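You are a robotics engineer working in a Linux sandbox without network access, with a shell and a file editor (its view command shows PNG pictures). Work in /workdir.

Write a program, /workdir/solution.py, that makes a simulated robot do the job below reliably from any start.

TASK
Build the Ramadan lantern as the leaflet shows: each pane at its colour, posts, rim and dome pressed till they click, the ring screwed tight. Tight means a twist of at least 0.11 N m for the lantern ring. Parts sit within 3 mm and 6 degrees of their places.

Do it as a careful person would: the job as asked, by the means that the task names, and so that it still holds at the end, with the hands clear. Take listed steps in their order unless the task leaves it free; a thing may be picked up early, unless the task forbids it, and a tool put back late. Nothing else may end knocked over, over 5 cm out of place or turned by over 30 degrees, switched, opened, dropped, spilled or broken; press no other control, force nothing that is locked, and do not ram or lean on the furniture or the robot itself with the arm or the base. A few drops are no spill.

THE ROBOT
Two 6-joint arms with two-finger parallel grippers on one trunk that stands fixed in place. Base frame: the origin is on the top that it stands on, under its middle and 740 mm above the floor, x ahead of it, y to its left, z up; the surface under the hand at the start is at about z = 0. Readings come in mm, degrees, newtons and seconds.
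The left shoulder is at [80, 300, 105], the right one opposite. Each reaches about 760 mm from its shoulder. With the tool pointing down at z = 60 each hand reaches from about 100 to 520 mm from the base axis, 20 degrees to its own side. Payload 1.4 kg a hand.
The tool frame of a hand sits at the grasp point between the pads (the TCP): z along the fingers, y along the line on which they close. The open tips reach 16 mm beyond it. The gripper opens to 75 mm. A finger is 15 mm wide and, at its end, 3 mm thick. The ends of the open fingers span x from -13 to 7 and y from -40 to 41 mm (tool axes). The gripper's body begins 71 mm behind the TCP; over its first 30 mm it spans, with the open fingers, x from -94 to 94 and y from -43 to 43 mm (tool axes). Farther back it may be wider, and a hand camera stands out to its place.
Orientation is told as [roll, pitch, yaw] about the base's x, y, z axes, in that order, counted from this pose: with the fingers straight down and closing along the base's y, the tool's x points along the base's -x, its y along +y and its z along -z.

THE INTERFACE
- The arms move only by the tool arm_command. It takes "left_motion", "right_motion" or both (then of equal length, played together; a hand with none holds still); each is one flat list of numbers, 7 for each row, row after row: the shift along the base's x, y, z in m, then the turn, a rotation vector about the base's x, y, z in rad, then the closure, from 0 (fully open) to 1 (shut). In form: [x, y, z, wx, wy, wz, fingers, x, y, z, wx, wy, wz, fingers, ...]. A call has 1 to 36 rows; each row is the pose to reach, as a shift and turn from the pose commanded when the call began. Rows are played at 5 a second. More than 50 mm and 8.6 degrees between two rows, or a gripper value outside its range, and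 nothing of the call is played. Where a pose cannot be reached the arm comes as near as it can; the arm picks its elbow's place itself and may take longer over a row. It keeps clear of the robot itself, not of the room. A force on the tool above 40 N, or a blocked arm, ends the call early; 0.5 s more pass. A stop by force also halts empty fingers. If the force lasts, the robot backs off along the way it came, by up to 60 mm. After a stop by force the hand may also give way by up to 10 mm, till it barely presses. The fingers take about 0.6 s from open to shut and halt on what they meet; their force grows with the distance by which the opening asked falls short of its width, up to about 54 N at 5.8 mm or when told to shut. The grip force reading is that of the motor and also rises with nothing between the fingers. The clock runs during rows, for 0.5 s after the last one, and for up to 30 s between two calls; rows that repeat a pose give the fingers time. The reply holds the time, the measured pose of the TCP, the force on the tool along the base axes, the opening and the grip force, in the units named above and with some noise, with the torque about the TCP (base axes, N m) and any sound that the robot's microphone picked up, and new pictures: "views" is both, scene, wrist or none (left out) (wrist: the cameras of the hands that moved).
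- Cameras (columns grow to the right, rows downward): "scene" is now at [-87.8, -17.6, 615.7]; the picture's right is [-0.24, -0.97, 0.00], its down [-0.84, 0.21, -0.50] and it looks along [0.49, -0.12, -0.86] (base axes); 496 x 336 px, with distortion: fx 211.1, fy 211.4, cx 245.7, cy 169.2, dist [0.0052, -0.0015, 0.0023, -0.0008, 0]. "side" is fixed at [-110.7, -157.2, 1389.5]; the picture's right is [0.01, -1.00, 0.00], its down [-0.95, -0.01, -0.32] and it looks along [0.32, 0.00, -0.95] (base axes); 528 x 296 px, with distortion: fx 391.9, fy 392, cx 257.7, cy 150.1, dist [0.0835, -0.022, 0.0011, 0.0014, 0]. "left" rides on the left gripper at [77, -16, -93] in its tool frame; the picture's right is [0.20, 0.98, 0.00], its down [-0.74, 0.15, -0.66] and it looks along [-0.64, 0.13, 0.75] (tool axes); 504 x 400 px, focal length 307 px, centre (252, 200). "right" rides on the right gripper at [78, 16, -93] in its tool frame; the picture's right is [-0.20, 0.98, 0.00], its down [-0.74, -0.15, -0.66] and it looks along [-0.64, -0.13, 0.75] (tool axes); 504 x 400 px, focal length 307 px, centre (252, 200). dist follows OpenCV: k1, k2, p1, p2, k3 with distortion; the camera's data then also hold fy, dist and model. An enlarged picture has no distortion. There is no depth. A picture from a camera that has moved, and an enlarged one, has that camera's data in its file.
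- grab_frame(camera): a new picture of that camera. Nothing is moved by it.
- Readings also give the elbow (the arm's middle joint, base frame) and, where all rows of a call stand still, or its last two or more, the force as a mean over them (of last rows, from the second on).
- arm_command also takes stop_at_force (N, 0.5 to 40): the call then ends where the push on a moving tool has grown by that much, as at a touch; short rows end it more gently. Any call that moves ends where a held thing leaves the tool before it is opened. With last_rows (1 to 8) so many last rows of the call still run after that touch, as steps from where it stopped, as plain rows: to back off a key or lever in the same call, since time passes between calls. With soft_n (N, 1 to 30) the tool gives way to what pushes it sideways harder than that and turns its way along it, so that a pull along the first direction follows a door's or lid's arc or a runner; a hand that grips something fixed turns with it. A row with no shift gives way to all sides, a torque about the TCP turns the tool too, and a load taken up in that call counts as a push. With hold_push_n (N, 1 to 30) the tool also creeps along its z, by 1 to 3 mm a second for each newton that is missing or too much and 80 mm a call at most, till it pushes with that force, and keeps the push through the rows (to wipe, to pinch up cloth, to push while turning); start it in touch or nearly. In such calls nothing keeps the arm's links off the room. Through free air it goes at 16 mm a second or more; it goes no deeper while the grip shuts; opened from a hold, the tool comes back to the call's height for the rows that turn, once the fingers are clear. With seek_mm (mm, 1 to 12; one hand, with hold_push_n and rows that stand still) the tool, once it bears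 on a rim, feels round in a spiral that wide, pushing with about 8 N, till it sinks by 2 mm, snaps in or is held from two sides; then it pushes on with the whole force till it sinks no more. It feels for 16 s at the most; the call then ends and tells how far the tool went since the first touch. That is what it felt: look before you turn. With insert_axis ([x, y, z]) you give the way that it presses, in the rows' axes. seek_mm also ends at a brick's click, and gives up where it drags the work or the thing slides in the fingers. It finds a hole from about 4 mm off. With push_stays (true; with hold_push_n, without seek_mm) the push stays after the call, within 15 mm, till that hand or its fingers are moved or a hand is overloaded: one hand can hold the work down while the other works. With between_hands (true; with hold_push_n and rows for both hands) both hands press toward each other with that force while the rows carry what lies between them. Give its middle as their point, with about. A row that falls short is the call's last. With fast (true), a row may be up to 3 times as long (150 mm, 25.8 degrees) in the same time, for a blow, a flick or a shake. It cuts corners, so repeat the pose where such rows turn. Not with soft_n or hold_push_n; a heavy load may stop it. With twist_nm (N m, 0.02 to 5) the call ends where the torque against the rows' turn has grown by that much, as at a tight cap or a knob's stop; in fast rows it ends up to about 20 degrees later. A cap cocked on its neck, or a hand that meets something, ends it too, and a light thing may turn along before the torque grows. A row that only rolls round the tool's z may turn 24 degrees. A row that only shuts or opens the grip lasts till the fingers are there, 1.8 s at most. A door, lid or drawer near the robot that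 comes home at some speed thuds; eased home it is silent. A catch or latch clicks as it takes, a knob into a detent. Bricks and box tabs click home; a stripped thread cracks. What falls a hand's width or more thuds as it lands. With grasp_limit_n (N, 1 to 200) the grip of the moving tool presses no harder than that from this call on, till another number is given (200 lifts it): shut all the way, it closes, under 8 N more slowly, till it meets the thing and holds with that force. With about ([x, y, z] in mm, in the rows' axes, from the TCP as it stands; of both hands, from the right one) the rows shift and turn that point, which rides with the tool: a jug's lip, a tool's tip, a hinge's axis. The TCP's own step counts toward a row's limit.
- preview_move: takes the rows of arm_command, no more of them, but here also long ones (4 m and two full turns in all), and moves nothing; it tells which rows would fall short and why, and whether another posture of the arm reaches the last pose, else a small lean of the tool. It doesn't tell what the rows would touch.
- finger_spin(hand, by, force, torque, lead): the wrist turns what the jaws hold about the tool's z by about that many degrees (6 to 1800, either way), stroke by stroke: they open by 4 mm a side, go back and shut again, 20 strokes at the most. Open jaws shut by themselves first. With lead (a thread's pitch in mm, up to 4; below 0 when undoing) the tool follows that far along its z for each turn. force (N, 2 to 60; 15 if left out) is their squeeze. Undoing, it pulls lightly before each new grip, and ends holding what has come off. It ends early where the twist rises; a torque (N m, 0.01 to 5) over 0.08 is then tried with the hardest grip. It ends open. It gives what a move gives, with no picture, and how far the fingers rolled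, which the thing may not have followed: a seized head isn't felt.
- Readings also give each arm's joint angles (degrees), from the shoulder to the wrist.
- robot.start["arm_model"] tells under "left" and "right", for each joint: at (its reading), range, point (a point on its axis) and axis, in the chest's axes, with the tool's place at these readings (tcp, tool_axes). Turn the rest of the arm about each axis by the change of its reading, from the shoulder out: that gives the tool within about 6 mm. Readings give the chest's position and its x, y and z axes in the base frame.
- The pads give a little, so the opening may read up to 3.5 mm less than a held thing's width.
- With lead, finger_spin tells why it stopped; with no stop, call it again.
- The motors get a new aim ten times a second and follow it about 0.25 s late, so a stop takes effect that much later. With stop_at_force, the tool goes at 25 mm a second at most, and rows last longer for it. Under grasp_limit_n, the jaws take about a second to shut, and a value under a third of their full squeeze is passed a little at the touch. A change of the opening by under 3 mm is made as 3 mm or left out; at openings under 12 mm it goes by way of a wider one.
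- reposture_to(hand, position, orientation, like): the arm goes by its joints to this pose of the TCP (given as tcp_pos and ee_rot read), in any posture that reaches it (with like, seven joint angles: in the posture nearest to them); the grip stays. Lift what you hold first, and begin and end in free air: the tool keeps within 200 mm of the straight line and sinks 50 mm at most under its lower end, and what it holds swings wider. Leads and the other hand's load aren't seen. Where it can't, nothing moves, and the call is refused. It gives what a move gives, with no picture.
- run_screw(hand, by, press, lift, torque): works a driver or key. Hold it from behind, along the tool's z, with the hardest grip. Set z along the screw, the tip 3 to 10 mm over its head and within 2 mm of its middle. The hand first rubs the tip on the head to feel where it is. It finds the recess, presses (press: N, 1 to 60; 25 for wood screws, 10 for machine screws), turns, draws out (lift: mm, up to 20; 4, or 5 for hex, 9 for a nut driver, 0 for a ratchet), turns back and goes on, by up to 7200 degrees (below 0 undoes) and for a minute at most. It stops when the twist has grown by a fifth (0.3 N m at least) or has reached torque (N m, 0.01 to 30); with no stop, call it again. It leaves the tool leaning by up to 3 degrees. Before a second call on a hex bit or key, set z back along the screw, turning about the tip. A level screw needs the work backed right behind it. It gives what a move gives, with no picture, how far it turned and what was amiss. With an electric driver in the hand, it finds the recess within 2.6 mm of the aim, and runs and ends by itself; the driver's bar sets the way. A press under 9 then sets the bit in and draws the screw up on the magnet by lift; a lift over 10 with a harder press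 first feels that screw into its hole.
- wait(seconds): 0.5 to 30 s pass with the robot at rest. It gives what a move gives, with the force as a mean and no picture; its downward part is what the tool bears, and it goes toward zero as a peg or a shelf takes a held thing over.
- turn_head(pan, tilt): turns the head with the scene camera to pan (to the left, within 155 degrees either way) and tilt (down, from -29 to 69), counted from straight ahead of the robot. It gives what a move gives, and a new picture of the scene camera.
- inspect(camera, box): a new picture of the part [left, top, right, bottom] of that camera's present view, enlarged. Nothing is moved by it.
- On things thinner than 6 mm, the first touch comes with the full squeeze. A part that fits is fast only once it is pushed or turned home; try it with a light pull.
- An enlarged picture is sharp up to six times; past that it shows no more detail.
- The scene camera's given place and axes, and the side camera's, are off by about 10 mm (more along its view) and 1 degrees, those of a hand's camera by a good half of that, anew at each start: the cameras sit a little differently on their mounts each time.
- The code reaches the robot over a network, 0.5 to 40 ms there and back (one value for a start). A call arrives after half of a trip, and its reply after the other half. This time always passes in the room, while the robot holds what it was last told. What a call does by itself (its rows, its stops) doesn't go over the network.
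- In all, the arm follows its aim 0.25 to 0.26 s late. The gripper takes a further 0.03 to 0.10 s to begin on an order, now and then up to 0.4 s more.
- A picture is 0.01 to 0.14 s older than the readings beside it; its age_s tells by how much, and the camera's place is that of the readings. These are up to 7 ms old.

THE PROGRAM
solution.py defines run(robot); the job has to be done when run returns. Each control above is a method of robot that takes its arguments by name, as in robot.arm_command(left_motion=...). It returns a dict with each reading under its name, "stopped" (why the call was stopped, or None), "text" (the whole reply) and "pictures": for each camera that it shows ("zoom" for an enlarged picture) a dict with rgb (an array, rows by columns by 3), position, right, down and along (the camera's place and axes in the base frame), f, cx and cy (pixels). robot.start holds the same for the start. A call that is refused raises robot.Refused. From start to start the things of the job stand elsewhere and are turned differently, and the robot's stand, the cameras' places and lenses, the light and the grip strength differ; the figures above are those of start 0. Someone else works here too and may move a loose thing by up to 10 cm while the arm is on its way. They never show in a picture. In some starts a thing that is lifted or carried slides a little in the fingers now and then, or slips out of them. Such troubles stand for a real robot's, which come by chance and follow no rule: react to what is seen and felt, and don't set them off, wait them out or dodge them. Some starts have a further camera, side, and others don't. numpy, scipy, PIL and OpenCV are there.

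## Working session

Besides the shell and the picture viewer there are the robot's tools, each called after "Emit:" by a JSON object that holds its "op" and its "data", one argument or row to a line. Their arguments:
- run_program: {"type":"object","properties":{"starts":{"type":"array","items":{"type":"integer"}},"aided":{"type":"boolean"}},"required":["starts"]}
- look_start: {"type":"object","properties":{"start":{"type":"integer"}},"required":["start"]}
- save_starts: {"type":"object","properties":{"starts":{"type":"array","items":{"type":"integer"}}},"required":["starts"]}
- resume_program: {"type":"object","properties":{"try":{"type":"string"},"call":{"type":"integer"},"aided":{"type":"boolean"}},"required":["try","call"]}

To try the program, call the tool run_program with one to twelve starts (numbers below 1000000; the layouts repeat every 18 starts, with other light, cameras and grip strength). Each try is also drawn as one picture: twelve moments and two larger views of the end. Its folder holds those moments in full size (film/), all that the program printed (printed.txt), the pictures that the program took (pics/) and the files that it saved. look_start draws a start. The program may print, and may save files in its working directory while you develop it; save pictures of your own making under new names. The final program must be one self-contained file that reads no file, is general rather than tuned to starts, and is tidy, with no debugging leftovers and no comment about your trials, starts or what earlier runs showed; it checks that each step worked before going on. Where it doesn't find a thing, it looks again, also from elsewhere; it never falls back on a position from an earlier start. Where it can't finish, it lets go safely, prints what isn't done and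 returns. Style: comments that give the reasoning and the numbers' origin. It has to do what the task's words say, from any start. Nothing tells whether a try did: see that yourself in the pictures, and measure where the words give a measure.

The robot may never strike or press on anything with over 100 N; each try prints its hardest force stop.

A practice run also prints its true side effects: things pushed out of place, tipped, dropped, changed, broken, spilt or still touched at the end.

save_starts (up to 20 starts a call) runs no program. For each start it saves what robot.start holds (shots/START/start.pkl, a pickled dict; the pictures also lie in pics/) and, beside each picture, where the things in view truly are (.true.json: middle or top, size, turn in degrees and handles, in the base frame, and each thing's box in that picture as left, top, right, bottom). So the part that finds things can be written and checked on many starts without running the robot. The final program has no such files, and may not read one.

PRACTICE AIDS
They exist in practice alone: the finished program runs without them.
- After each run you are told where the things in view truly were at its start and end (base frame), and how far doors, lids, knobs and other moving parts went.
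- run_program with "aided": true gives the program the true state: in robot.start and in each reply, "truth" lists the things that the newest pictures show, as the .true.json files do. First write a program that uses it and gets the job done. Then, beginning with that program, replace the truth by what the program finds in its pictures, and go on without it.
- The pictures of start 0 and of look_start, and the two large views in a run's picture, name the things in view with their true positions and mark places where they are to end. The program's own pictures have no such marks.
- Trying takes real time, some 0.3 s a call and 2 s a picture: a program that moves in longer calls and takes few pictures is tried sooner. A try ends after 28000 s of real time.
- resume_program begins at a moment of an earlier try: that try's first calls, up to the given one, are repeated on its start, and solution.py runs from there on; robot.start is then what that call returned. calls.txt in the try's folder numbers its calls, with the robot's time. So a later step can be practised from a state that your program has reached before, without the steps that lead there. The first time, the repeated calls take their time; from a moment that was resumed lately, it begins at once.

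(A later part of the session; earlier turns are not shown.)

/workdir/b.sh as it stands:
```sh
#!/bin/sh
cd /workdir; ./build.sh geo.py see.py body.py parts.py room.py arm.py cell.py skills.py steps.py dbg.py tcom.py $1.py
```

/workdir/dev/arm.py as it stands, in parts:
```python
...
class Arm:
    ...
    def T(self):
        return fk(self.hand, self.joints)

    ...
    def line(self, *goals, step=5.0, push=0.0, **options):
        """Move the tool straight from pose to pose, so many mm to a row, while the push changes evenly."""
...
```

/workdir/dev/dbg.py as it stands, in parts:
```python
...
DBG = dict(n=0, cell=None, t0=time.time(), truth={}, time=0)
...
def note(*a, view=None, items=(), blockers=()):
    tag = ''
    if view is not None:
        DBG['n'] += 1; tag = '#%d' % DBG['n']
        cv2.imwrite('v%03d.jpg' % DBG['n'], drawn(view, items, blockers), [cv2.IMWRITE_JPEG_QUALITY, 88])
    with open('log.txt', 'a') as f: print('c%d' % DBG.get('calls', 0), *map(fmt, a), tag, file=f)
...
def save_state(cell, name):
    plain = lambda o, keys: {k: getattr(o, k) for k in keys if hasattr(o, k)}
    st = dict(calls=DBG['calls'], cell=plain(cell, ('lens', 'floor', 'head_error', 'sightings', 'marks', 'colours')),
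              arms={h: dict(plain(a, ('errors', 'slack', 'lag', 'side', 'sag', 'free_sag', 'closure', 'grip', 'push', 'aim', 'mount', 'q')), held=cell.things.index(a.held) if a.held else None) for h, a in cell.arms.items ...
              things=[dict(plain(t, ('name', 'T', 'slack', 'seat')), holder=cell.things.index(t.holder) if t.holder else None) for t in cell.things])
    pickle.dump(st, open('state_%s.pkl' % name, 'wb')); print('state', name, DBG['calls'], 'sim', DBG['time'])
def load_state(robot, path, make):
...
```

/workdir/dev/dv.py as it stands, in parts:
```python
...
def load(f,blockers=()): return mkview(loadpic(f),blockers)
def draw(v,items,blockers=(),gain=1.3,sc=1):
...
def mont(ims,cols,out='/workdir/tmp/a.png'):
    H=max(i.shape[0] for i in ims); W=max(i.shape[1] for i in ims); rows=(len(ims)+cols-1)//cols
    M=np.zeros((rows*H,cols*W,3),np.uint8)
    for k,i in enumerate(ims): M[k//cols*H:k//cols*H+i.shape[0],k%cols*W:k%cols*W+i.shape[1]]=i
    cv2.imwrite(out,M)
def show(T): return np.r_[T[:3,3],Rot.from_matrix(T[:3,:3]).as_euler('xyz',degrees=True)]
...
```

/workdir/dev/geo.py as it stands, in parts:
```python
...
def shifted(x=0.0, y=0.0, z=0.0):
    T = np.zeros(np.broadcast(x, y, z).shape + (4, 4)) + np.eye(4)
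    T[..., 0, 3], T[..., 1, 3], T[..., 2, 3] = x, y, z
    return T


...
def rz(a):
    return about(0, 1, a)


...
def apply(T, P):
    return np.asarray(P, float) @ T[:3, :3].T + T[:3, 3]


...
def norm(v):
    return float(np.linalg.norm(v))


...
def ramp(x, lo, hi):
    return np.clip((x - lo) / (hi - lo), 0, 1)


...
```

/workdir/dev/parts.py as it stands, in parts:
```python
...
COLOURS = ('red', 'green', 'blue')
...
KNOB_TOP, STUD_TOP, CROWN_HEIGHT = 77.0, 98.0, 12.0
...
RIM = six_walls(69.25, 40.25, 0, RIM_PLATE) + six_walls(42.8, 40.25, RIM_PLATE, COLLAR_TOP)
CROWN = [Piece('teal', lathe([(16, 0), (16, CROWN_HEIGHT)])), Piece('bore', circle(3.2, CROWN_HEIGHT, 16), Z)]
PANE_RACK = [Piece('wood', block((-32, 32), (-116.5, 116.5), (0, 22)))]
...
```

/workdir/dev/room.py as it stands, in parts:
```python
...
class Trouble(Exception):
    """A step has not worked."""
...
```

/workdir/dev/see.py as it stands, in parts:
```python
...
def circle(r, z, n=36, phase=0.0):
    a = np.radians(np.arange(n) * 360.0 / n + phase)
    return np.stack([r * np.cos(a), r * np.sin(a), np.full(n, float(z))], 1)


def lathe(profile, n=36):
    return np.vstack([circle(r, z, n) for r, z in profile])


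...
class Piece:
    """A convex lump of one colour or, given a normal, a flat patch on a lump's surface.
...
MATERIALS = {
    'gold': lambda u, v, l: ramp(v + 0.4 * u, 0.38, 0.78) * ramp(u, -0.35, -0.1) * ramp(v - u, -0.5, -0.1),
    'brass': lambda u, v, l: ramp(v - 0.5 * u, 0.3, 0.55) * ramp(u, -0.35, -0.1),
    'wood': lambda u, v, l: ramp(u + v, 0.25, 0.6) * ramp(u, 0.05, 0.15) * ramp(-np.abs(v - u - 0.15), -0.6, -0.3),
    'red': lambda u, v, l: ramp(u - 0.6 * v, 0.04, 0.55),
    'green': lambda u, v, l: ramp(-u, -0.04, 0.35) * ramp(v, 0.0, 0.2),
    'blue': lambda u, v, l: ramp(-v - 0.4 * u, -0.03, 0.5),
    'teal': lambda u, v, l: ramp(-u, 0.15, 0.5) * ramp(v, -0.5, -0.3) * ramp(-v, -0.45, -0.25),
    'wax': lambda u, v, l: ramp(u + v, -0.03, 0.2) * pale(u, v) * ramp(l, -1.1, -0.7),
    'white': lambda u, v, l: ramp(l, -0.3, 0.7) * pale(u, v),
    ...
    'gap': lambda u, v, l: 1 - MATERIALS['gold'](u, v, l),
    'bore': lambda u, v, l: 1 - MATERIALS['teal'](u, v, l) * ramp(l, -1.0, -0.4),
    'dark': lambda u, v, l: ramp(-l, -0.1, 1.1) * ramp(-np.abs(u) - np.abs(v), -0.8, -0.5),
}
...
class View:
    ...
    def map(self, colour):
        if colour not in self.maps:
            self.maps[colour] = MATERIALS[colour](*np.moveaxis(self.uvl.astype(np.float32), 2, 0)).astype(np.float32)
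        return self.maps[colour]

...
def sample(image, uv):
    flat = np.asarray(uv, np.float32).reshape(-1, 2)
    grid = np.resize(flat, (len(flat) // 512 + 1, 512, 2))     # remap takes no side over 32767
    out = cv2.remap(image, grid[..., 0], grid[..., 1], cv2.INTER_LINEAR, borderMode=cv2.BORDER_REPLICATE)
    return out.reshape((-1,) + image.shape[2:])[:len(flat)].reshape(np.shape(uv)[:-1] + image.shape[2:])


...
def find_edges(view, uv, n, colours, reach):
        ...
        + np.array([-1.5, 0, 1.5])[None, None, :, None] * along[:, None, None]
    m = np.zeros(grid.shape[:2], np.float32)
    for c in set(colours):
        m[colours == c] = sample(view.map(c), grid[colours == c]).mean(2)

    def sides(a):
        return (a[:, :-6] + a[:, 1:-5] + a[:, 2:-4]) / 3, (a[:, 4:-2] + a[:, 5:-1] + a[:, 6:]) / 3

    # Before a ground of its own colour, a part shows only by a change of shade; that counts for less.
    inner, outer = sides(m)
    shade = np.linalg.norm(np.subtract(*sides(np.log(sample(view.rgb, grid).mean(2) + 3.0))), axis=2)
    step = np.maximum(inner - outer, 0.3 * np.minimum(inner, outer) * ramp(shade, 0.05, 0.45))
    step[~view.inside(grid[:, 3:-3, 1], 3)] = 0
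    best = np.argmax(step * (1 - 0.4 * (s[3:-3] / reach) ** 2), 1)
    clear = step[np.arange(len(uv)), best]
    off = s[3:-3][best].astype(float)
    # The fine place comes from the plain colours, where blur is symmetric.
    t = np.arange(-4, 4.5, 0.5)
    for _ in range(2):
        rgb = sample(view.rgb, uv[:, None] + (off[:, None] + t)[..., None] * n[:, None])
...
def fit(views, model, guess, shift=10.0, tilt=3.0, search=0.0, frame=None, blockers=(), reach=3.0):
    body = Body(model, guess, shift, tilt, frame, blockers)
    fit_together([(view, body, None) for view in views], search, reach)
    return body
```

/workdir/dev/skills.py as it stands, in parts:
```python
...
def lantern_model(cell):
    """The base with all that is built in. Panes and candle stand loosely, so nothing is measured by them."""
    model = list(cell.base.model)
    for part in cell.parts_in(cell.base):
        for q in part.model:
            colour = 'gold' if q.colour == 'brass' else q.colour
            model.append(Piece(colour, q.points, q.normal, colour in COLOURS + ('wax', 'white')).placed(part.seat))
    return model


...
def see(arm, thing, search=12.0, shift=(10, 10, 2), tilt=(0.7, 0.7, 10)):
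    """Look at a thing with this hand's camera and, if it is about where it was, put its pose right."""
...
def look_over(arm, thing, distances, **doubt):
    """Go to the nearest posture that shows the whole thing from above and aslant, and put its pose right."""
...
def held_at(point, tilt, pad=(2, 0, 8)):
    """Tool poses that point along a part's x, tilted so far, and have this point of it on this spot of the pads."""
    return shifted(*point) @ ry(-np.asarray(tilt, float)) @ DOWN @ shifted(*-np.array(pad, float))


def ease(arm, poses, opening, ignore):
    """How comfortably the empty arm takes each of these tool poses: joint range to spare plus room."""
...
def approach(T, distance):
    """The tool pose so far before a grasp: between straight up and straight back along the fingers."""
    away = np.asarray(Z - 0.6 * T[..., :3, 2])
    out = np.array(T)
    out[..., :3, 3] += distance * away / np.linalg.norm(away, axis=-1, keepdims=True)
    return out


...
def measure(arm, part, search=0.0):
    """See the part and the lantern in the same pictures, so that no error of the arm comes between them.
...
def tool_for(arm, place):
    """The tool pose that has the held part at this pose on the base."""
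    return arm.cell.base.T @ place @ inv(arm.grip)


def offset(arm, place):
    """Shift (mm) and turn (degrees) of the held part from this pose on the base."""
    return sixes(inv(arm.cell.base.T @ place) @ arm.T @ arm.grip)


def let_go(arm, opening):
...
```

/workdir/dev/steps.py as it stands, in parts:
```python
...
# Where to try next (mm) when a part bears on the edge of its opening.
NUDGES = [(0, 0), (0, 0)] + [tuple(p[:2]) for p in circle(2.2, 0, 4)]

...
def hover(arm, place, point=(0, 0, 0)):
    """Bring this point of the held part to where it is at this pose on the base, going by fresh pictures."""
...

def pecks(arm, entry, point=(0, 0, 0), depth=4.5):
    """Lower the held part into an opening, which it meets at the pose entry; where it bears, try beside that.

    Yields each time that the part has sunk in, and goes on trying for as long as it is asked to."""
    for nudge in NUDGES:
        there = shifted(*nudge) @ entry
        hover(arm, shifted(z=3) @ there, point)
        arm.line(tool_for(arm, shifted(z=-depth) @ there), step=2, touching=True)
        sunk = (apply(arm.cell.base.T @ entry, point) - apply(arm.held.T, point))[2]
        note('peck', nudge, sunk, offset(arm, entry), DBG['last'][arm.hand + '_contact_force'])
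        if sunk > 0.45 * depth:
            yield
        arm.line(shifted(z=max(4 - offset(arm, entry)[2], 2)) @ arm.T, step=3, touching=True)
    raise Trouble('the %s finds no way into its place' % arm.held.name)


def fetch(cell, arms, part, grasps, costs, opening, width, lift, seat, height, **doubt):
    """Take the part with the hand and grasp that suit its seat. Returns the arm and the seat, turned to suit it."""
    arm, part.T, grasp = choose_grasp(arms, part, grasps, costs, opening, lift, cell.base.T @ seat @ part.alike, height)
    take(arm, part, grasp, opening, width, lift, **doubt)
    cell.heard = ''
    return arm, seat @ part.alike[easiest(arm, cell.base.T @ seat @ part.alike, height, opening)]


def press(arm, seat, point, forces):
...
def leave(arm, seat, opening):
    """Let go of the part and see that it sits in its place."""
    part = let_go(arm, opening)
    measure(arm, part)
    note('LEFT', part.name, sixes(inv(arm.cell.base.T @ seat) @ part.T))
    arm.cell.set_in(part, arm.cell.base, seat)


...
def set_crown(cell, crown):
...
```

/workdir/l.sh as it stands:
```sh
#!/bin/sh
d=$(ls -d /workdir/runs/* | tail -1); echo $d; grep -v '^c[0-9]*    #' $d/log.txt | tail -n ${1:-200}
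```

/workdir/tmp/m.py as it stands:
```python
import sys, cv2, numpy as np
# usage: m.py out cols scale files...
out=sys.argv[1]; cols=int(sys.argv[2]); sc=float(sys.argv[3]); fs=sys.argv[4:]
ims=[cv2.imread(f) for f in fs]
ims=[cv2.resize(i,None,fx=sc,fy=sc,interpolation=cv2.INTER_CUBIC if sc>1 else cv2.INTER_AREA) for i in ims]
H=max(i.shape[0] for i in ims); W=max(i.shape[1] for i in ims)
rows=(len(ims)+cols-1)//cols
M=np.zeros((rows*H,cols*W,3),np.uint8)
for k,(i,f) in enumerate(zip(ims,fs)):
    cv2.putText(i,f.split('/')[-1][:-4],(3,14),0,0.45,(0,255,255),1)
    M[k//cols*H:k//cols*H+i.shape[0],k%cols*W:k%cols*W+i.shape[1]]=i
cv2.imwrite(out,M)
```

View /workdir/tmp/a.png

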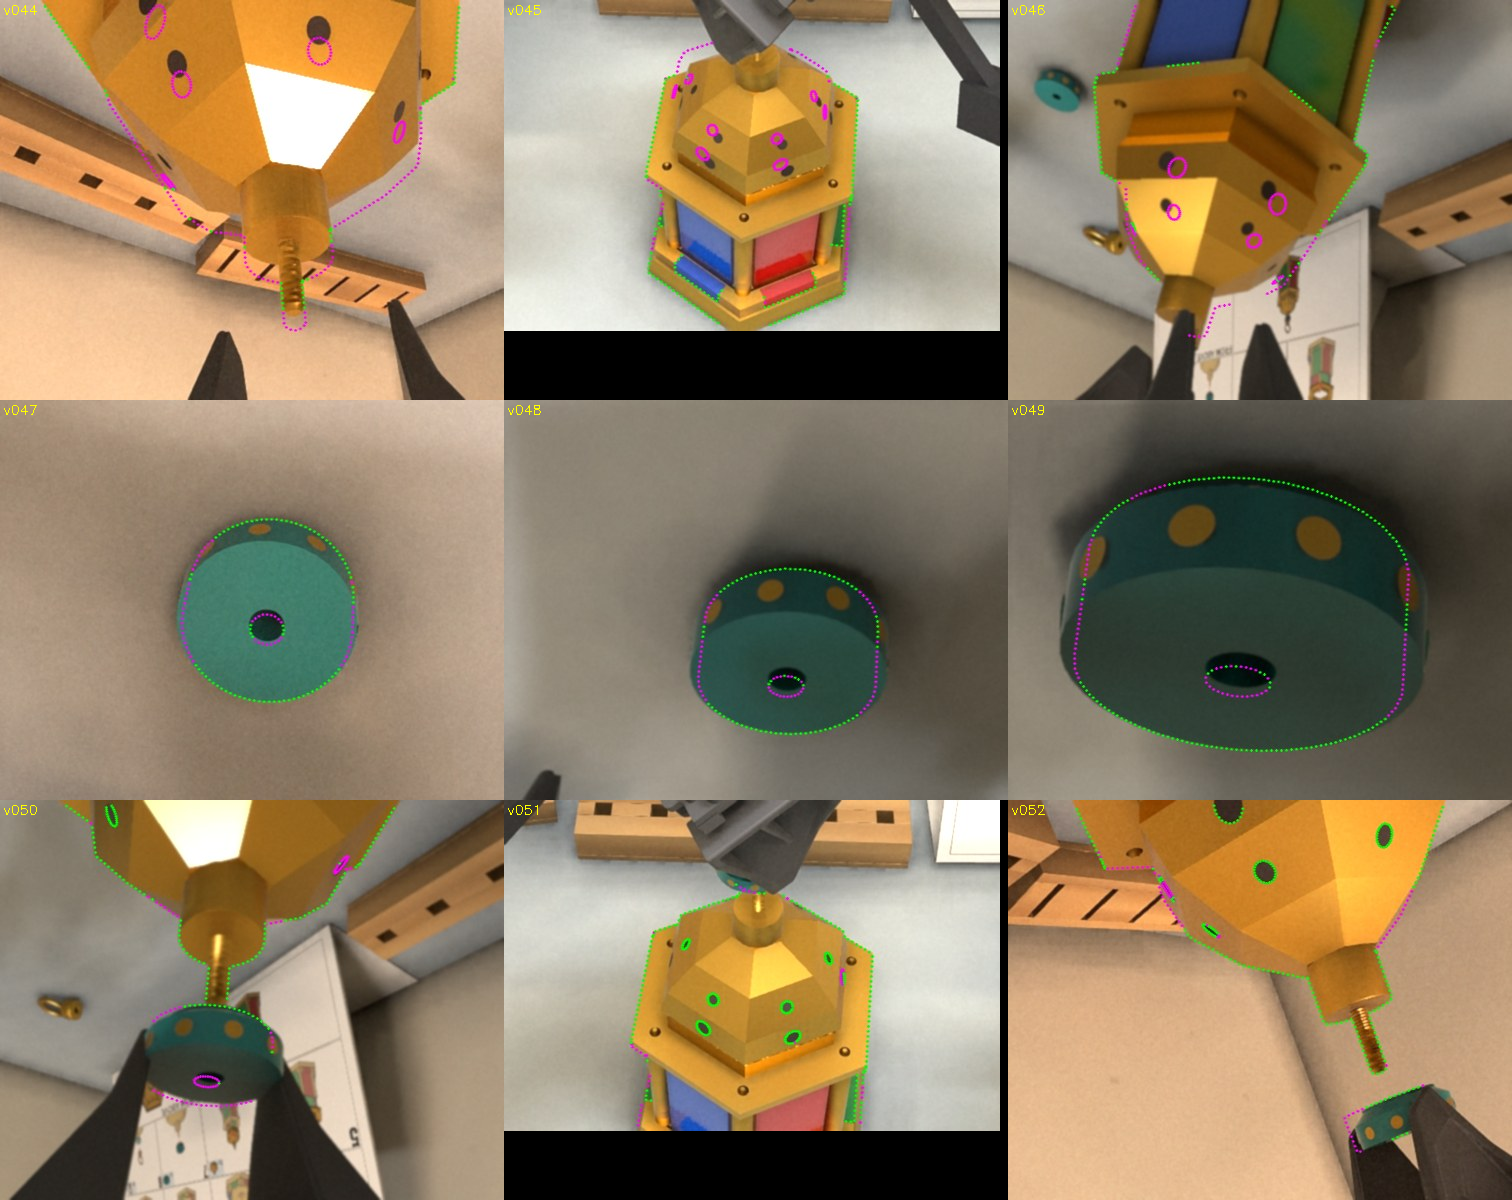

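```bash
cd /workdir; d=runs/030_start12; ls $d/pics/*.png | sed -n '44,53p'; cat > tmp/c2.py <<'EOF'
exec(open('/workdir/dev/dv.py').read())
fs=sorted(glob.glob('runs/030_start12/pics/*zoom*.png'))[-79:]
print(len(fs))
ims=[]
for k in (46,47,48):
    v=load(fs[k]); 
    m=v.map('teal')>0.5; ys,xs=np.nonzero(m); c=np.array([xs.mean(),ys.mean()])
    d=v.R@np.r_[(c-v.c)/v.f,1]; size=np.ptp(xs); dist=32*v.f/size
    T0=shifted(*(v.o+d*dist-(0,0,6)))
    for R,H in ((16,12),(16,10),(16,11),(17,12),(17,10)):
        M=[Piece('teal', lathe([(R, 0), (R, H)])), Piece('bore', circle(3.2, H, 16), Z)]
        F=fit([v],M,T0,20,6,search=6,reach=4); F=fit([v],M,F.T,20,6,reach=2)
        print(k,R,H,show(F.T),round(F.share,2),F.count)
        if (R,H) in ((16,12),(16,10)): ims.append(draw(v,[(M,F.T)],gain=1.8))
mont(ims[::2]+ims[1::2],3)
EOF
python3 tmp/c2.py
```

```text
runs/030_start12/pics/715_zoom.png
runs/030_start12/pics/728_zoom.png
runs/030_start12/pics/729_zoom.png
runs/030_start12/pics/730_zoom.png
runs/030_start12/pics/732_zoom.png
runs/030_start12/pics/735_zoom.png
runs/030_start12/pics/737_zoom.png
runs/030_start12/pics/744_zoom.png
runs/030_start12/pics/745_zoom.png
runs/030_start12/pics/746_zoom.png
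79
46 16 12 [ 190.76 -213.96    4.11   -0.42   -7.75    2.01] 0.66 90
46 16 10 [ 186.69 -214.53   11.29   -1.81   -4.16    4.17] 0.79 109
46 16 11 [ 189.02 -214.23    7.25   -1.22   -6.32    4.19] 0.7 96
46 17 12 [ 196.51 -213.44   -5.83   -0.89   -3.03    3.32] 0.64 88
46 17 10 [ 191.36 -214.13    3.29   -2.43    1.15    3.4 ] 0.81 112
47 16 12 [ 182.23 -209.4    12.89    5.06    0.62   -3.96] 0.72 102
47 16 10 [ 181.5  -207.     15.91    2.32   -1.6     2.94] 0.78 110
47 16 11 [ 181.93 -208.24   14.35    3.92   -0.53   -5.24] 0.75 106
47 17 12 [ 184.89 -215.98    7.91    4.18   -0.21   -4.52] 0.74 104
47 17 10 [ 184.11 -213.73   10.85    1.27   -1.94    3.98] 0.82 116
48 16 12 [ 181.43 -211.99   10.26    2.82   -2.45   -1.34] 0.64 151
48 16 10 [ 180.44 -207.45   13.99    0.4    -1.74    1.12] 0.74 177
48 16 11 [ 180.89 -210.14   11.92    1.63   -2.77   -1.34] 0.67 159
48 17 12 [ 182.88 -217.6     7.08    2.06   -2.89   -0.41] 0.64 150
48 17 10 [ 182.14 -213.77   10.4    -0.61   -2.11    1.12] 0.82 197
```

View /workdir/tmp/a.png

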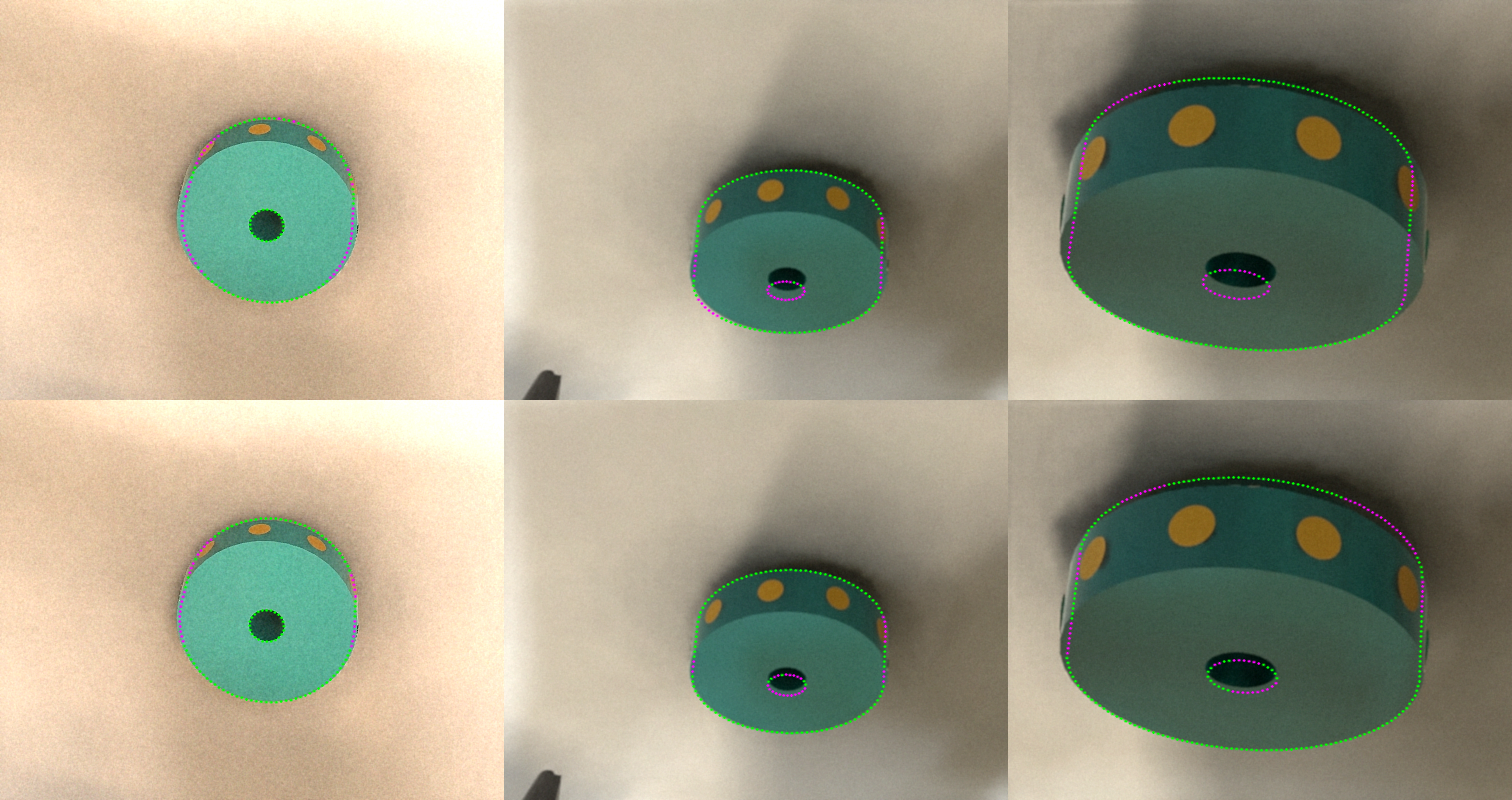

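```bash
cd /workdir; python3 - <<'EOF'
s=open('dev/see.py').read()
s=s.replace("""    'teal': lambda u, v, l: ramp(-u, 0.15, 0.5) * ramp(v, -0.5, -0.3) * ramp(-v, -0.45, -0.25),
""","""    'teal': lambda u, v, l: ramp(-u, 0.0, 0.3) * ramp(v, -0.5, -0.3) * ramp(-v, -0.5, -0.3),
    'enamel': lambda u, v, l: MATERIALS['teal'](u, v, l) * ramp(l, -2.5, -0.3),
""")
s=s.replace("""    'bore': lambda u, v, l: 1 - MATERIALS['teal'](u, v, l) * ramp(l, -1.0, -0.4),
""","""    'bore': lambda u, v, l: ramp(-l, 0.3, 2.5),
""")
open('dev/see.py','w').write(s)
s=open('dev/parts.py').read()
s=s.replace("CROWN = [Piece('teal', lathe([(16, 0), (16, CROWN_HEIGHT)])), Piece('bore', circle(3.2, CROWN_HEIGHT, 16), Z)]",
"CROWN = [Piece('teal', lathe([(16, 0), (16, CROWN_HEIGHT)])), Piece('enamel', circle(16, CROWN_HEIGHT), Z),\n         Piece('bore', circle(3.2, CROWN_HEIGHT, 16), Z)]")
open('dev/parts.py','w').write(s)
EOF
cat > tmp/c2.py <<'EOF'
exec(open('/workdir/dev/dv.py').read())
fs=sorted(glob.glob('runs/030_start12/pics/*zoom*.png'))[-79:]
ims=[]
for k in (46,47,48):
    v=load(fs[k]); 
    m=v.map('teal')>0.5; ys,xs=np.nonzero(m); c=np.array([np.median(xs),np.median(ys)])
    d=v.R@np.r_[(c-v.c)/v.f,1]; dist=(v.o[2]-12)/-d[2]
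    T0=shifted(*(v.o+d*dist-(0,0,6)))
    for rough in (False,True):
        M=[Piece('teal', CROWN[0].points,rough=rough)]+CROWN[1:]
        F=fit([v],M,T0,20,6,search=6,reach=4); F=fit([v],M,F.T,20,6,reach=2)
        print(k,rough,show(F.T),round(F.share,2),F.count,np.sqrt(np.diag(F.cov))[:3])
        ims.append(draw(v,[(M,F.T)],gain=1.8))
mont(ims[::2]+ims[1::2],3)
EOF
python3 tmp/c2.py
```

```text
46 False [ 179.51 -215.5    20.4    -0.09  -12.51   -1.02] 0.51 95 [0.77 0.28 1.38]
46 True [ 182.06 -215.27   15.73   -2.47   -1.56   -2.55] 0.97 128 [0.65 0.21 0.9 ]
47 False [ 190.01 -225.76    0.4    -5.8    -8.89   -1.11] 0.42 71 [0.32 0.78 0.74]
47 True [ 179.66 -201.9    16.32   -3.87   -3.85    1.83] 0.6 78 [0.3  0.84 0.66]
48 False [ 185.22 -224.81    2.9    -5.31   -4.98   -7.99] 0.46 134 [0.3  0.62 0.47]
48 True [ 178.6  -200.65   14.51   -3.54   -3.28    0.99] 0.58 131 [0.18 0.68 0.41]
```

View /workdir/tmp/a.png

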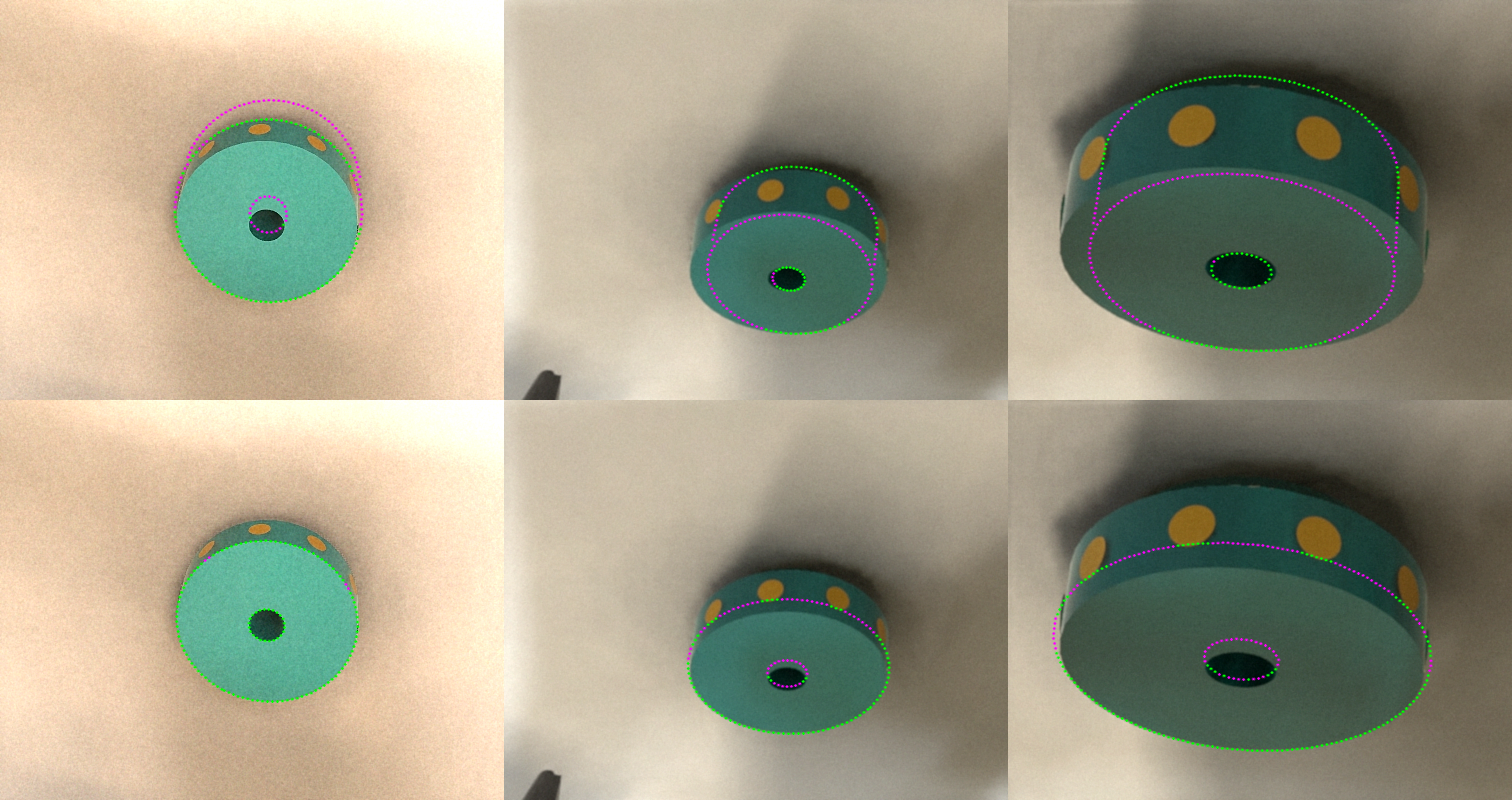

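```bash
cd /workdir; python3 - <<'EOF'
s=open('dev/see.py').read()
s=s.replace("""    'enamel': lambda u, v, l: MATERIALS['teal'](u, v, l) * ramp(l, -2.5, -0.3),
""","""    'teal top': lambda u, v, l: MATERIALS['teal'](u, v, l),
""")
s=s.replace("""    # Before a ground of its own colour, a part shows only by a change of shade; that counts for less.
    inner, outer = sides(m)
    shade = np.linalg.norm(np.subtract(*sides(np.log(sample(view.rgb, grid).mean(2) + 3.0))), axis=2)
""","""    # A flat top is evenly lit, so it ends where the shade first departs from that further in.
    logs = np.log(sample(view.rgb, grid).mean(2) + 3.0)
    top = np.array([c.endswith('top') for c in colours], bool)
    departure = np.linalg.norm(logs[top] - logs[top, :3].mean(1, keepdims=True), axis=2)
    m[top] = ramp(m[top, :3].mean(1, keepdims=True), 0, 0.5) * (1 - ramp(departure, 0.08, 0.3))
    # Before a ground of its own colour, a part shows only by a change of shade; that counts for less.
    inner, outer = sides(m)
    shade = np.linalg.norm(np.subtract(*sides(logs)), axis=2)
""")
open('dev/see.py','w').write(s)
s=open('dev/parts.py').read()
s=s.replace("'enamel'","'teal top'")
open('dev/parts.py','w').write(s)
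EOF
python3 tmp/c2.py
```

```text
46 False [ 189.52 -214.27    6.26   -0.9    -8.46    0.91] 0.68 120 [0.48 0.18 1.  ]
46 True [ 182.22 -215.26   15.52   -2.52   -1.62   -0.74] 1.0 131 [0.63 0.19 0.86]
47 False [ 189.78 -225.42    0.79   -7.37   -9.39   -3.24] 0.45 77 [0.35 0.77 0.79]
47 True [ 180.39 -203.85   15.41   -0.8    -2.79   -0.7 ] 1.0 126 [0.25 0.65 0.46]
48 False [ 185.66 -226.87    1.92   -7.6    -5.85   -9.15] 0.55 159 [0.26 0.49 0.41]
48 True [ 179.49 -203.93   13.38   -0.88   -2.57    0.32] 1.0 211 [0.14 0.5  0.27]
```

View /workdir/tmp/a.png

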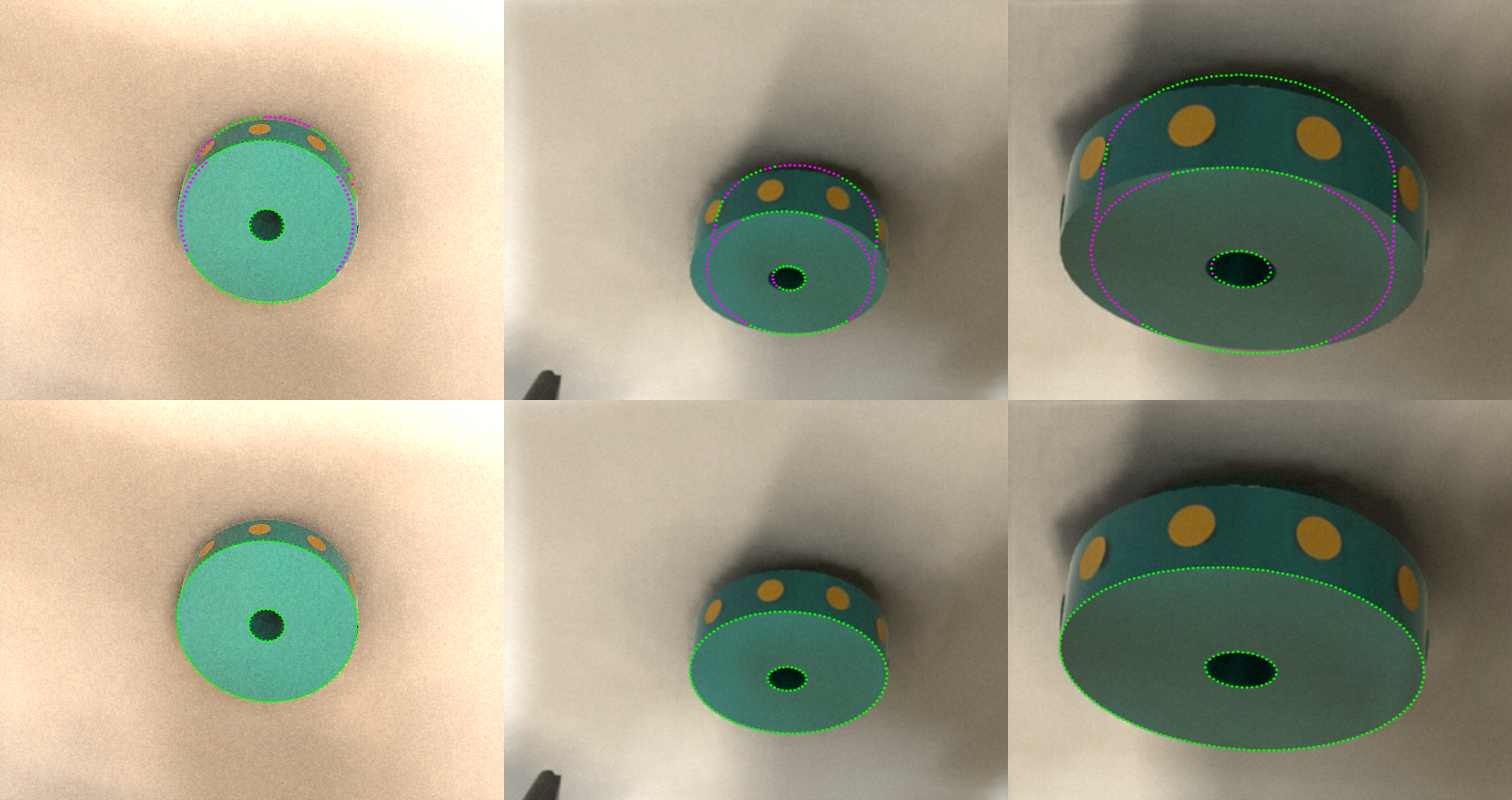

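```bash
cd /workdir; python3 - <<'EOF'
s=open('dev/parts.py').read()
s=s.replace("Piece('teal', lathe([(16, 0), (16, CROWN_HEIGHT)]))","Piece('teal', lathe([(16, 0), (16, CROWN_HEIGHT)]), rough=True)")
open('dev/parts.py','w').write(s)
s=open('dev/skills.py').read()
s=s.replace("Piece(colour, q.points, q.normal, colour in COLOURS + ('wax', 'white'))","Piece(colour, q.points, q.normal, q.rough or colour in COLOURS + ('wax', 'white'))")
open('dev/skills.py','w').write(s)
s=open('dev/steps.py').read()
old=s[s.index("def pecks"):s.index("def fetch")]
new='''def pecks(arm, entry, point=(0, 0, 0), depth=4.5):
    """Lower the held part into an opening, which it meets at the pose entry; where it bears, rub it round lightly.

    Yields each time that the part has sunk in, and goes on trying for as long as it is asked to."""
    def sunk():
        return (apply(arm.cell.base.T @ entry, point) - apply(arm.held.T, point))[2]

    for nudge in NUDGES:
        there = shifted(*nudge) @ entry
        hover(arm, shifted(z=3) @ there, point)
        arm.line(tool_for(arm, shifted(z=-depth) @ there), step=2, touching=True)
        note('peck', nudge, sunk(), offset(arm, entry), DBG['last'][arm.hand + '_contact_force'])
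        for radius in (1.6, 3.2):
            if sunk() < 0.45 * depth:
                round_trip = np.vstack([circle(radius, -depth, 8), (radius, 0, -depth), (0, 0, -depth)])
                arm.line(*[tool_for(arm, shifted(*p) @ there) for p in round_trip], step=2, touching=True)
                note('rub', radius, sunk(), offset(arm, entry), DBG['last'][arm.hand + '_contact_force'])
        if sunk() > 0.45 * depth:
            yield
        arm.line(shifted(z=max(4 + sunk(), 2)) @ arm.T, step=3, touching=True)
    raise Trouble('the %s finds no way into its place' % arm.held.name)


'''
s=s.replace(old,new)
s=s.replace("NUDGES = [(0, 0), (0, 0)] + [tuple(p[:2]) for p in circle(2.2, 0, 4)]","NUDGES = [(0, 0), (0, 0)] + [tuple(p[:2]) for p in circle(2.5, 0, 3)]")
s=s.replace('''    part = let_go(arm, opening)
    measure(arm, part)
''','''    part = let_go(arm, opening)
    part.T = arm.cell.base.T @ seat
    measure(arm, part)
''')
open('dev/steps.py','w').write(s)
EOF
cat > dev/t16.py <<'EOF'
def main(robot):
    cell=load_state(robot,'/workdir/runs/030_start12/state_dome.pkl',make)
    look_over(cell.right,cell.crown,(200,280),search=15)
    set_crown(cell,cell.crown); save_state(cell,'crown')
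    ring=cell.ring
    look_over(cell.right,ring,(200,280),search=20)
    tilts=np.arange(-90,91,5.0); tilts=tilts[np.abs(tilts)>55]
    grasps=rz(90)@held_at((0,0,6),tilts,(2.5,0,12.5))
    seat=cell.crown.seat@shifted(z=CROWN_HEIGHT); seats=seat@rz(np.arange(0,360,10))
    for arm in cell.arms.values():
        tk=(ring.T@ring.alike)[:,None]@grasps
        tk=np.min([ease(arm,T,36,[ring]) for T in (tk,approach(tk,40))],0).max(0)
        lv=cell.base.T@shifted(z=9)@seats[:,None]@grasps
        lv=ease(arm,lv,22,[ring])
        for t,a,b in zip(tilts,tk,lv.T): note(arm.hand,t,a,''.join('#' if x>12 else '+' if x>0 else '.' for x in b))
EOF
./b.sh t16; grep -n "^671\|^672\|^670" runs/030_start12/calls.txt; tail -1 runs/030_start12/calls.txt
```

```text
670:670 1142.7 s inspect
671:671 1142.9 s inspect
672:672 1147.4 s arm_command
750 1234.1 s arm_command
```

Emit:
{"op": "resume_program", "data": {
  "try": "030_start12",
  "call": 671,
  "aided": true
}}

```text
start 12: the program ran to its end; ended at 1258 s after 74 calls; force stops 0; side effects: fl crown is still touched; picture: runs/031_start12/film.png
truly, at the start (base frame, mm): lantern base middle [335.0, -110.0, 19.0], turned -87.0 degrees; lantern candle middle [337.0, 400.0, 29.0], turned -149.0 degrees; red pane middle [461.0, 346.0, 56.0], turned 10.0 degrees; green pane middle [475.0, 268.0, 56.0], turned 10.0 degrees; blue pane middle [488.0, 189.0, 56.0], turned 10.0 degrees; red pane middle [468.0, 307.0, 56.0], turned 10.0 degrees; green pane middle [481.0, 228.0, 56.0], turned 10.0 degrees; blue pane middle [495.0, 149.0, 56.0], turned 10.0 degrees; lantern crown middle [174.0, -211.0, 6.0], turned -109.0 degrees; lantern post middle [452.0, 92.0, 54.0], turned -92.0 degrees; lantern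 post middle [451.0, 52.0, 54.0], turned -92.0 degrees; lantern post middle [449.0, 12.0, 54.0], turned -92.0 degrees; lantern post middle [448.0, -28.0, 54.0], turned -92.0 degrees; lantern post middle [447.0, -68.0, 54.0], turned -92.0 degrees; lantern post middle [445.0, -108.0, 54.0], turned -92.0 degrees; lantern rim middle [295.0, 138.0, 8.0], turned 111.0 degrees
truly, at the end (base frame, mm): lantern base middle [232.0, -12.0, 19.0], turned -67.0 degrees; red pane middle [187.0, -31.0, 67.0], turned -67.0 degrees; green pane middle [226.0, -61.0, 67.0], turned -7.0 degrees; blue pane middle [193.0, 17.0, 67.0], turned -127.0 degrees; green pane middle [237.0, 36.0, 67.0], turned -7.0 degrees; blue pane middle [268.0, -40.0, 67.0], turned -127.0 degrees; lantern crown middle [231.0, -14.0, 230.0], turned -92.0 degrees; lantern post middle [254.0, -64.0, 79.0], turned -145.0 degrees; lantern post middle [287.0, -19.0, 79.0], turned -138.0 degrees; lantern post middle [265.0, 32.0, 79.0], turned -83.0 degrees; lantern post middle [210.0, 39.0, 79.0], turned -98.0 degrees; lantern post middle [176.0, -5.0, 79.0], turned -8.0 degrees; lantern post middle [198.0, -57.0, 79.0], turned -97.0 degrees; lantern rim middle [232.0, -12.0, 128.0], turned 173.0 degrees; lantern dome middle [232.0, -12.0, 175.0], turned 53.0 degrees; lantern ring middle [291.0, -425.0, 8.0], turned -38.0 degrees
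pecks:1379 < set_crown:1487 < main:1582 Trouble('the crown finds no way into its place')
real 764 sim 1258 calls 745 arm 311 pics 22
```

```bash
cd /workdir; ./l.sh 90 | grep -v '  far \|inf \.\.\.\.\.\.\.\.\.\.\.\.\.\.\.\.\.\.\.\.\.\.\.\.\.\.\.\.\.\.\.\.\.\.\.\.'; grep -n 'rim\|press' runs/030_start12/log.txt | sed -n '6,16p'; d=$(ls -d runs/* | tail -1); python3 tmp/m.py tmp/a.png 3 1 $d/v00[3-9].jpg $(ls $d/v*.jpg | tail -2)
```

```text
/workdir/runs/031_start12
c673 see crown [ 167.13 -209.1 10.96 0.89 0.41 -106.44] [ 0.44 -7.11 10.96 0.88 0.43 2.56] 1.00 131 #1
c673 grasp crown 39.96 left [ -5.4 0. 20.17 180. 30. 180. ] 
c676 see crown [ 175.43 -203.39 11.11 0.13 -0.28 -74.36] [-3.61 9.41 -0.01 -0.84 -0.17 2.08] 1.00 125 #2
c678 see crown [ 175.36 -202.95 9.02 -0.17 -0.34 -75.39] [-0.45 0.04 -2.09 -0.3 -0.05 -1.03] 0.99 188 #3
c680 at grasp [ 0.64 0.02 2.23 0.17 -0.23 -0.04] 
c681 closed 30.20 51.10 
c682 lifted 30.20 
c683 watch 50 145 [ 0.41 0.86 -0.3 ] 1.41 0.67 
c687 lantern [-0.08 0.89 -0.89] [ 0.01 -0.6 0.5 ] 0.77 126 
c687 held [-3.93 -0.78 3.1 ] [ 0.63 -0.8 -0.27] 0.59 77 rel [ 7.02 -1.42 229.59 -1.07 0.16 -0.39] 
c691 lantern [ 0.28 -0.57 -0.05] [ 0. -0.03 -0.58] 0.77 136 
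c691 held [ 1.18 0.99 -0.88] [-0.11 0.12 -0.2 ] 0.64 77 rel [ -0.83 -1.01 228.22 0.16 0.21 0.22] 
c692 hover 1.54 [-0.57 0.21 -0.18 0.07 -0.11 0.1 ] 
c693 peck [0. 0.] -2.21 [ 0.04 0.32 2.21 0.22 -1.03 0.05] [-1.4, 0.2, 0.7] 
c694 rub 1.60 -2.47 [ 2.87 1.07 2.44 0.63 -1.36 -0.1 ] [1.8, -1.1, 2.6] 
c695 rub 3.20 -2.51 [ 4.28 -0.13 2.46 0.29 -1.42 -0.09] [1.1, -1.6, 2.7] 
c700 lantern [-0.53 1.29 -0.69] [0.13 0.05 0.54] 0.78 131 
c700 held [ 0.69 0.41 -0.23] [-0.04 -0.02 -0.08] 0.60 74 rel [ -0.03 -0.28 231.59 -0.12 -0.6 -0.42] 
c702 hover 4.20 [ 1.45 -0.28 -0.08 -0.05 -0.26 -0.2 ] 
c705 lantern [ 0.38 -1.31 0.04] [-0.11 0.06 -0.1 ] 0.74 129 
c705 held [ 0.59 -0.06 -0.33] [-0.03 0.36 0.05] 0.72 86 rel [ -0.02 0.68 227.29 0.09 0.04 -0.08] 
c705 hover 0.69 [-0.02 0.68 -0.11 0.09 0.04 -0.08] 
c706 peck [0. 0.] -2.84 [ 0.75 0.6 2.74 0.45 -0.96 0. ] [1.3, 0.4, 3.9] 
c707 rub 1.60 -2.73 [ 1.25 1.51 2.73 0.34 -1.21 0.34] [-0.5, -1.6, 3.7] 
c708 rub 3.20 -2.63 [ 2.7 1.25 2.57 0.34 -1.28 0.54] [-0.3, -1.2, 3.8] 
c713 lantern [0.08 0.75 0.05] [ 0.11 -0.07 -0.39] 0.77 141 
c713 held [ 1.43 0.93 -1.13] [-0.1 0.23 -0.19] 0.62 79 rel [ -1.76 -0.09 227.57 0.02 0.82 0.93] 
c715 hover 4.27 [ 1.25 0.22 -0.04 -0.08 -0.12 -0.07] 
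c718 lantern [-0.75 0.33 0.19] [-0.03 0.05 0.51] 0.73 122 
c718 held [ 0.97 0.61 -0.74] [-0.05 0.44 -0.12] 0.62 79 rel [ 2.84 0.33 227.39 -0.06 0.28 -0.44] 
c718 hover 0.48 [ 0.34 0.33 -0.01 -0.05 0.28 -0.44] 
c719 peck [2.5 0. ] -2.72 [ 3.67 0.01 2.68 -0.04 -0.95 -0.23] [0.1, -1.3, 3.2] 
c720 rub 1.60 -2.76 [ 4.33 0.57 2.7 0.38 -1.54 -0.24] [0.7, -1.6, 3.0] 
c721 rub 3.20 -2.65 [ 4.11 0.56 2.61 0.31 -1.53 -0.1 ] [0.1, -1.2, 4.2] 
c726 lantern [ 0.1 0.01 -0.35] [ 0.03 0.1 -0.49] 0.81 149 
c726 held [ 0.87 0.4 -0.52] [-0.11 0.12 -0.03] 0.66 80 rel [ -6.05 2.73 228.07 0.12 0.38 0.61] 
c727 hover 4.88 [-0.47 0.13 0.14 0.01 0. 0.06] 
c730 lantern [-0.15 0.31 -0.09] [0.02 0.01 0.12] 0.79 141 
c730 held [ 1.18 0.65 -0.7 ] [-0.12 0.08 -0.09] 0.66 83 rel [ -2.75 2.23 227.71 0.03 0.02 -0.02] 
c731 hover 1.54 [-0.17 -0.04 0.33 -0.07 0.01 0.01] 
c732 peck [-1.25 2.17] -2.55 [-0.58 2.25 2.74 0.13 -1.36 0. ] [-0.4, -0.8, 3.7] 
c733 rub 1.60 -2.88 [ 0.44 2.39 2.86 0.11 -1.54 -0.27] [-1.0, -0.7, 2.6] 
c734 rub 3.20 -2.85 [ 3.99 2.9 2.83 0.32 -1.95 -0.31] [0.7, -2.5, 4.4] 
c739 lantern [ 0.21 -1.8 0.03] [-0.19 -0.11 0.47] 0.81 137 
c739 held [ 1.32 0.77 -1. ] [-0.09 0.16 -0.15] 0.68 84 rel [ -0.66 0.11 227.44 0.6 -0.19 -0.57] 
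c741 hover 2.35 [ 0.6 -0.2 0.03 -0. -0.14 0.14] 
c742 peck [-1.25 -2.17] -2.79 [-0.72 -1.94 2.79 -0.09 -1.13 0.02] [-0.6, -1.1, 5.5] 
c743 rub 1.60 -2.70 [-0.36 -2.03 2.7 0.12 -1.46 -0.22] [0.1, -1.6, 4.6] 
c744 rub 3.20 -2.71 [-0.19 -1.83 2.78 0.19 -0.91 -0.22] [0.0, -0.9, 4.3] 
94:c632 press 5  [ 0.88 -0.54 2. -0.04 -0.21 -0.03] [0.7, 1.5, 7.0] 2.30 
95:c633 press 10  [ 1.29 -0.54 2.34 -0.04 -0.6 -0.06] [0.5, 0.6, 11.3] 2.30 
97:c634 press 15 snap [ 1.54 -0.8 1.94 -0.12 -1. -0.07] [0.1, -0.5, 15.3] 2.30 
103:c639 LEFT rim [ 0.09 0.11 0.82 -0.02 0.07 0.19] 
128:c661 press 5  [ 0.06 -0.16 1.59 -0.67 -0.3 0.21] [1.2, -0.7, 5.4] 22.90 
129:c662 press 10  [ 1.81 0.08 1.51 -0.73 -1.19 0.25] [2.8, 0.4, 9.9] 22.90 
130:c663 press 15  [ 2.07 0.28 1.67 -0.72 -1.59 0.23] [0.9, 1.4, 15.7] 22.90 
131:c664 press 20  [ 0.13 -0.1 0.52 -0.74 -1.69 0.22] [1.7, -0.3, 20.0] 22.90 
133:c665 press 25 snap [ 1.03 -1. -1.08 -1.01 -1.67 0.07] [2.1, 0.8, 23.8] 22.90 
```

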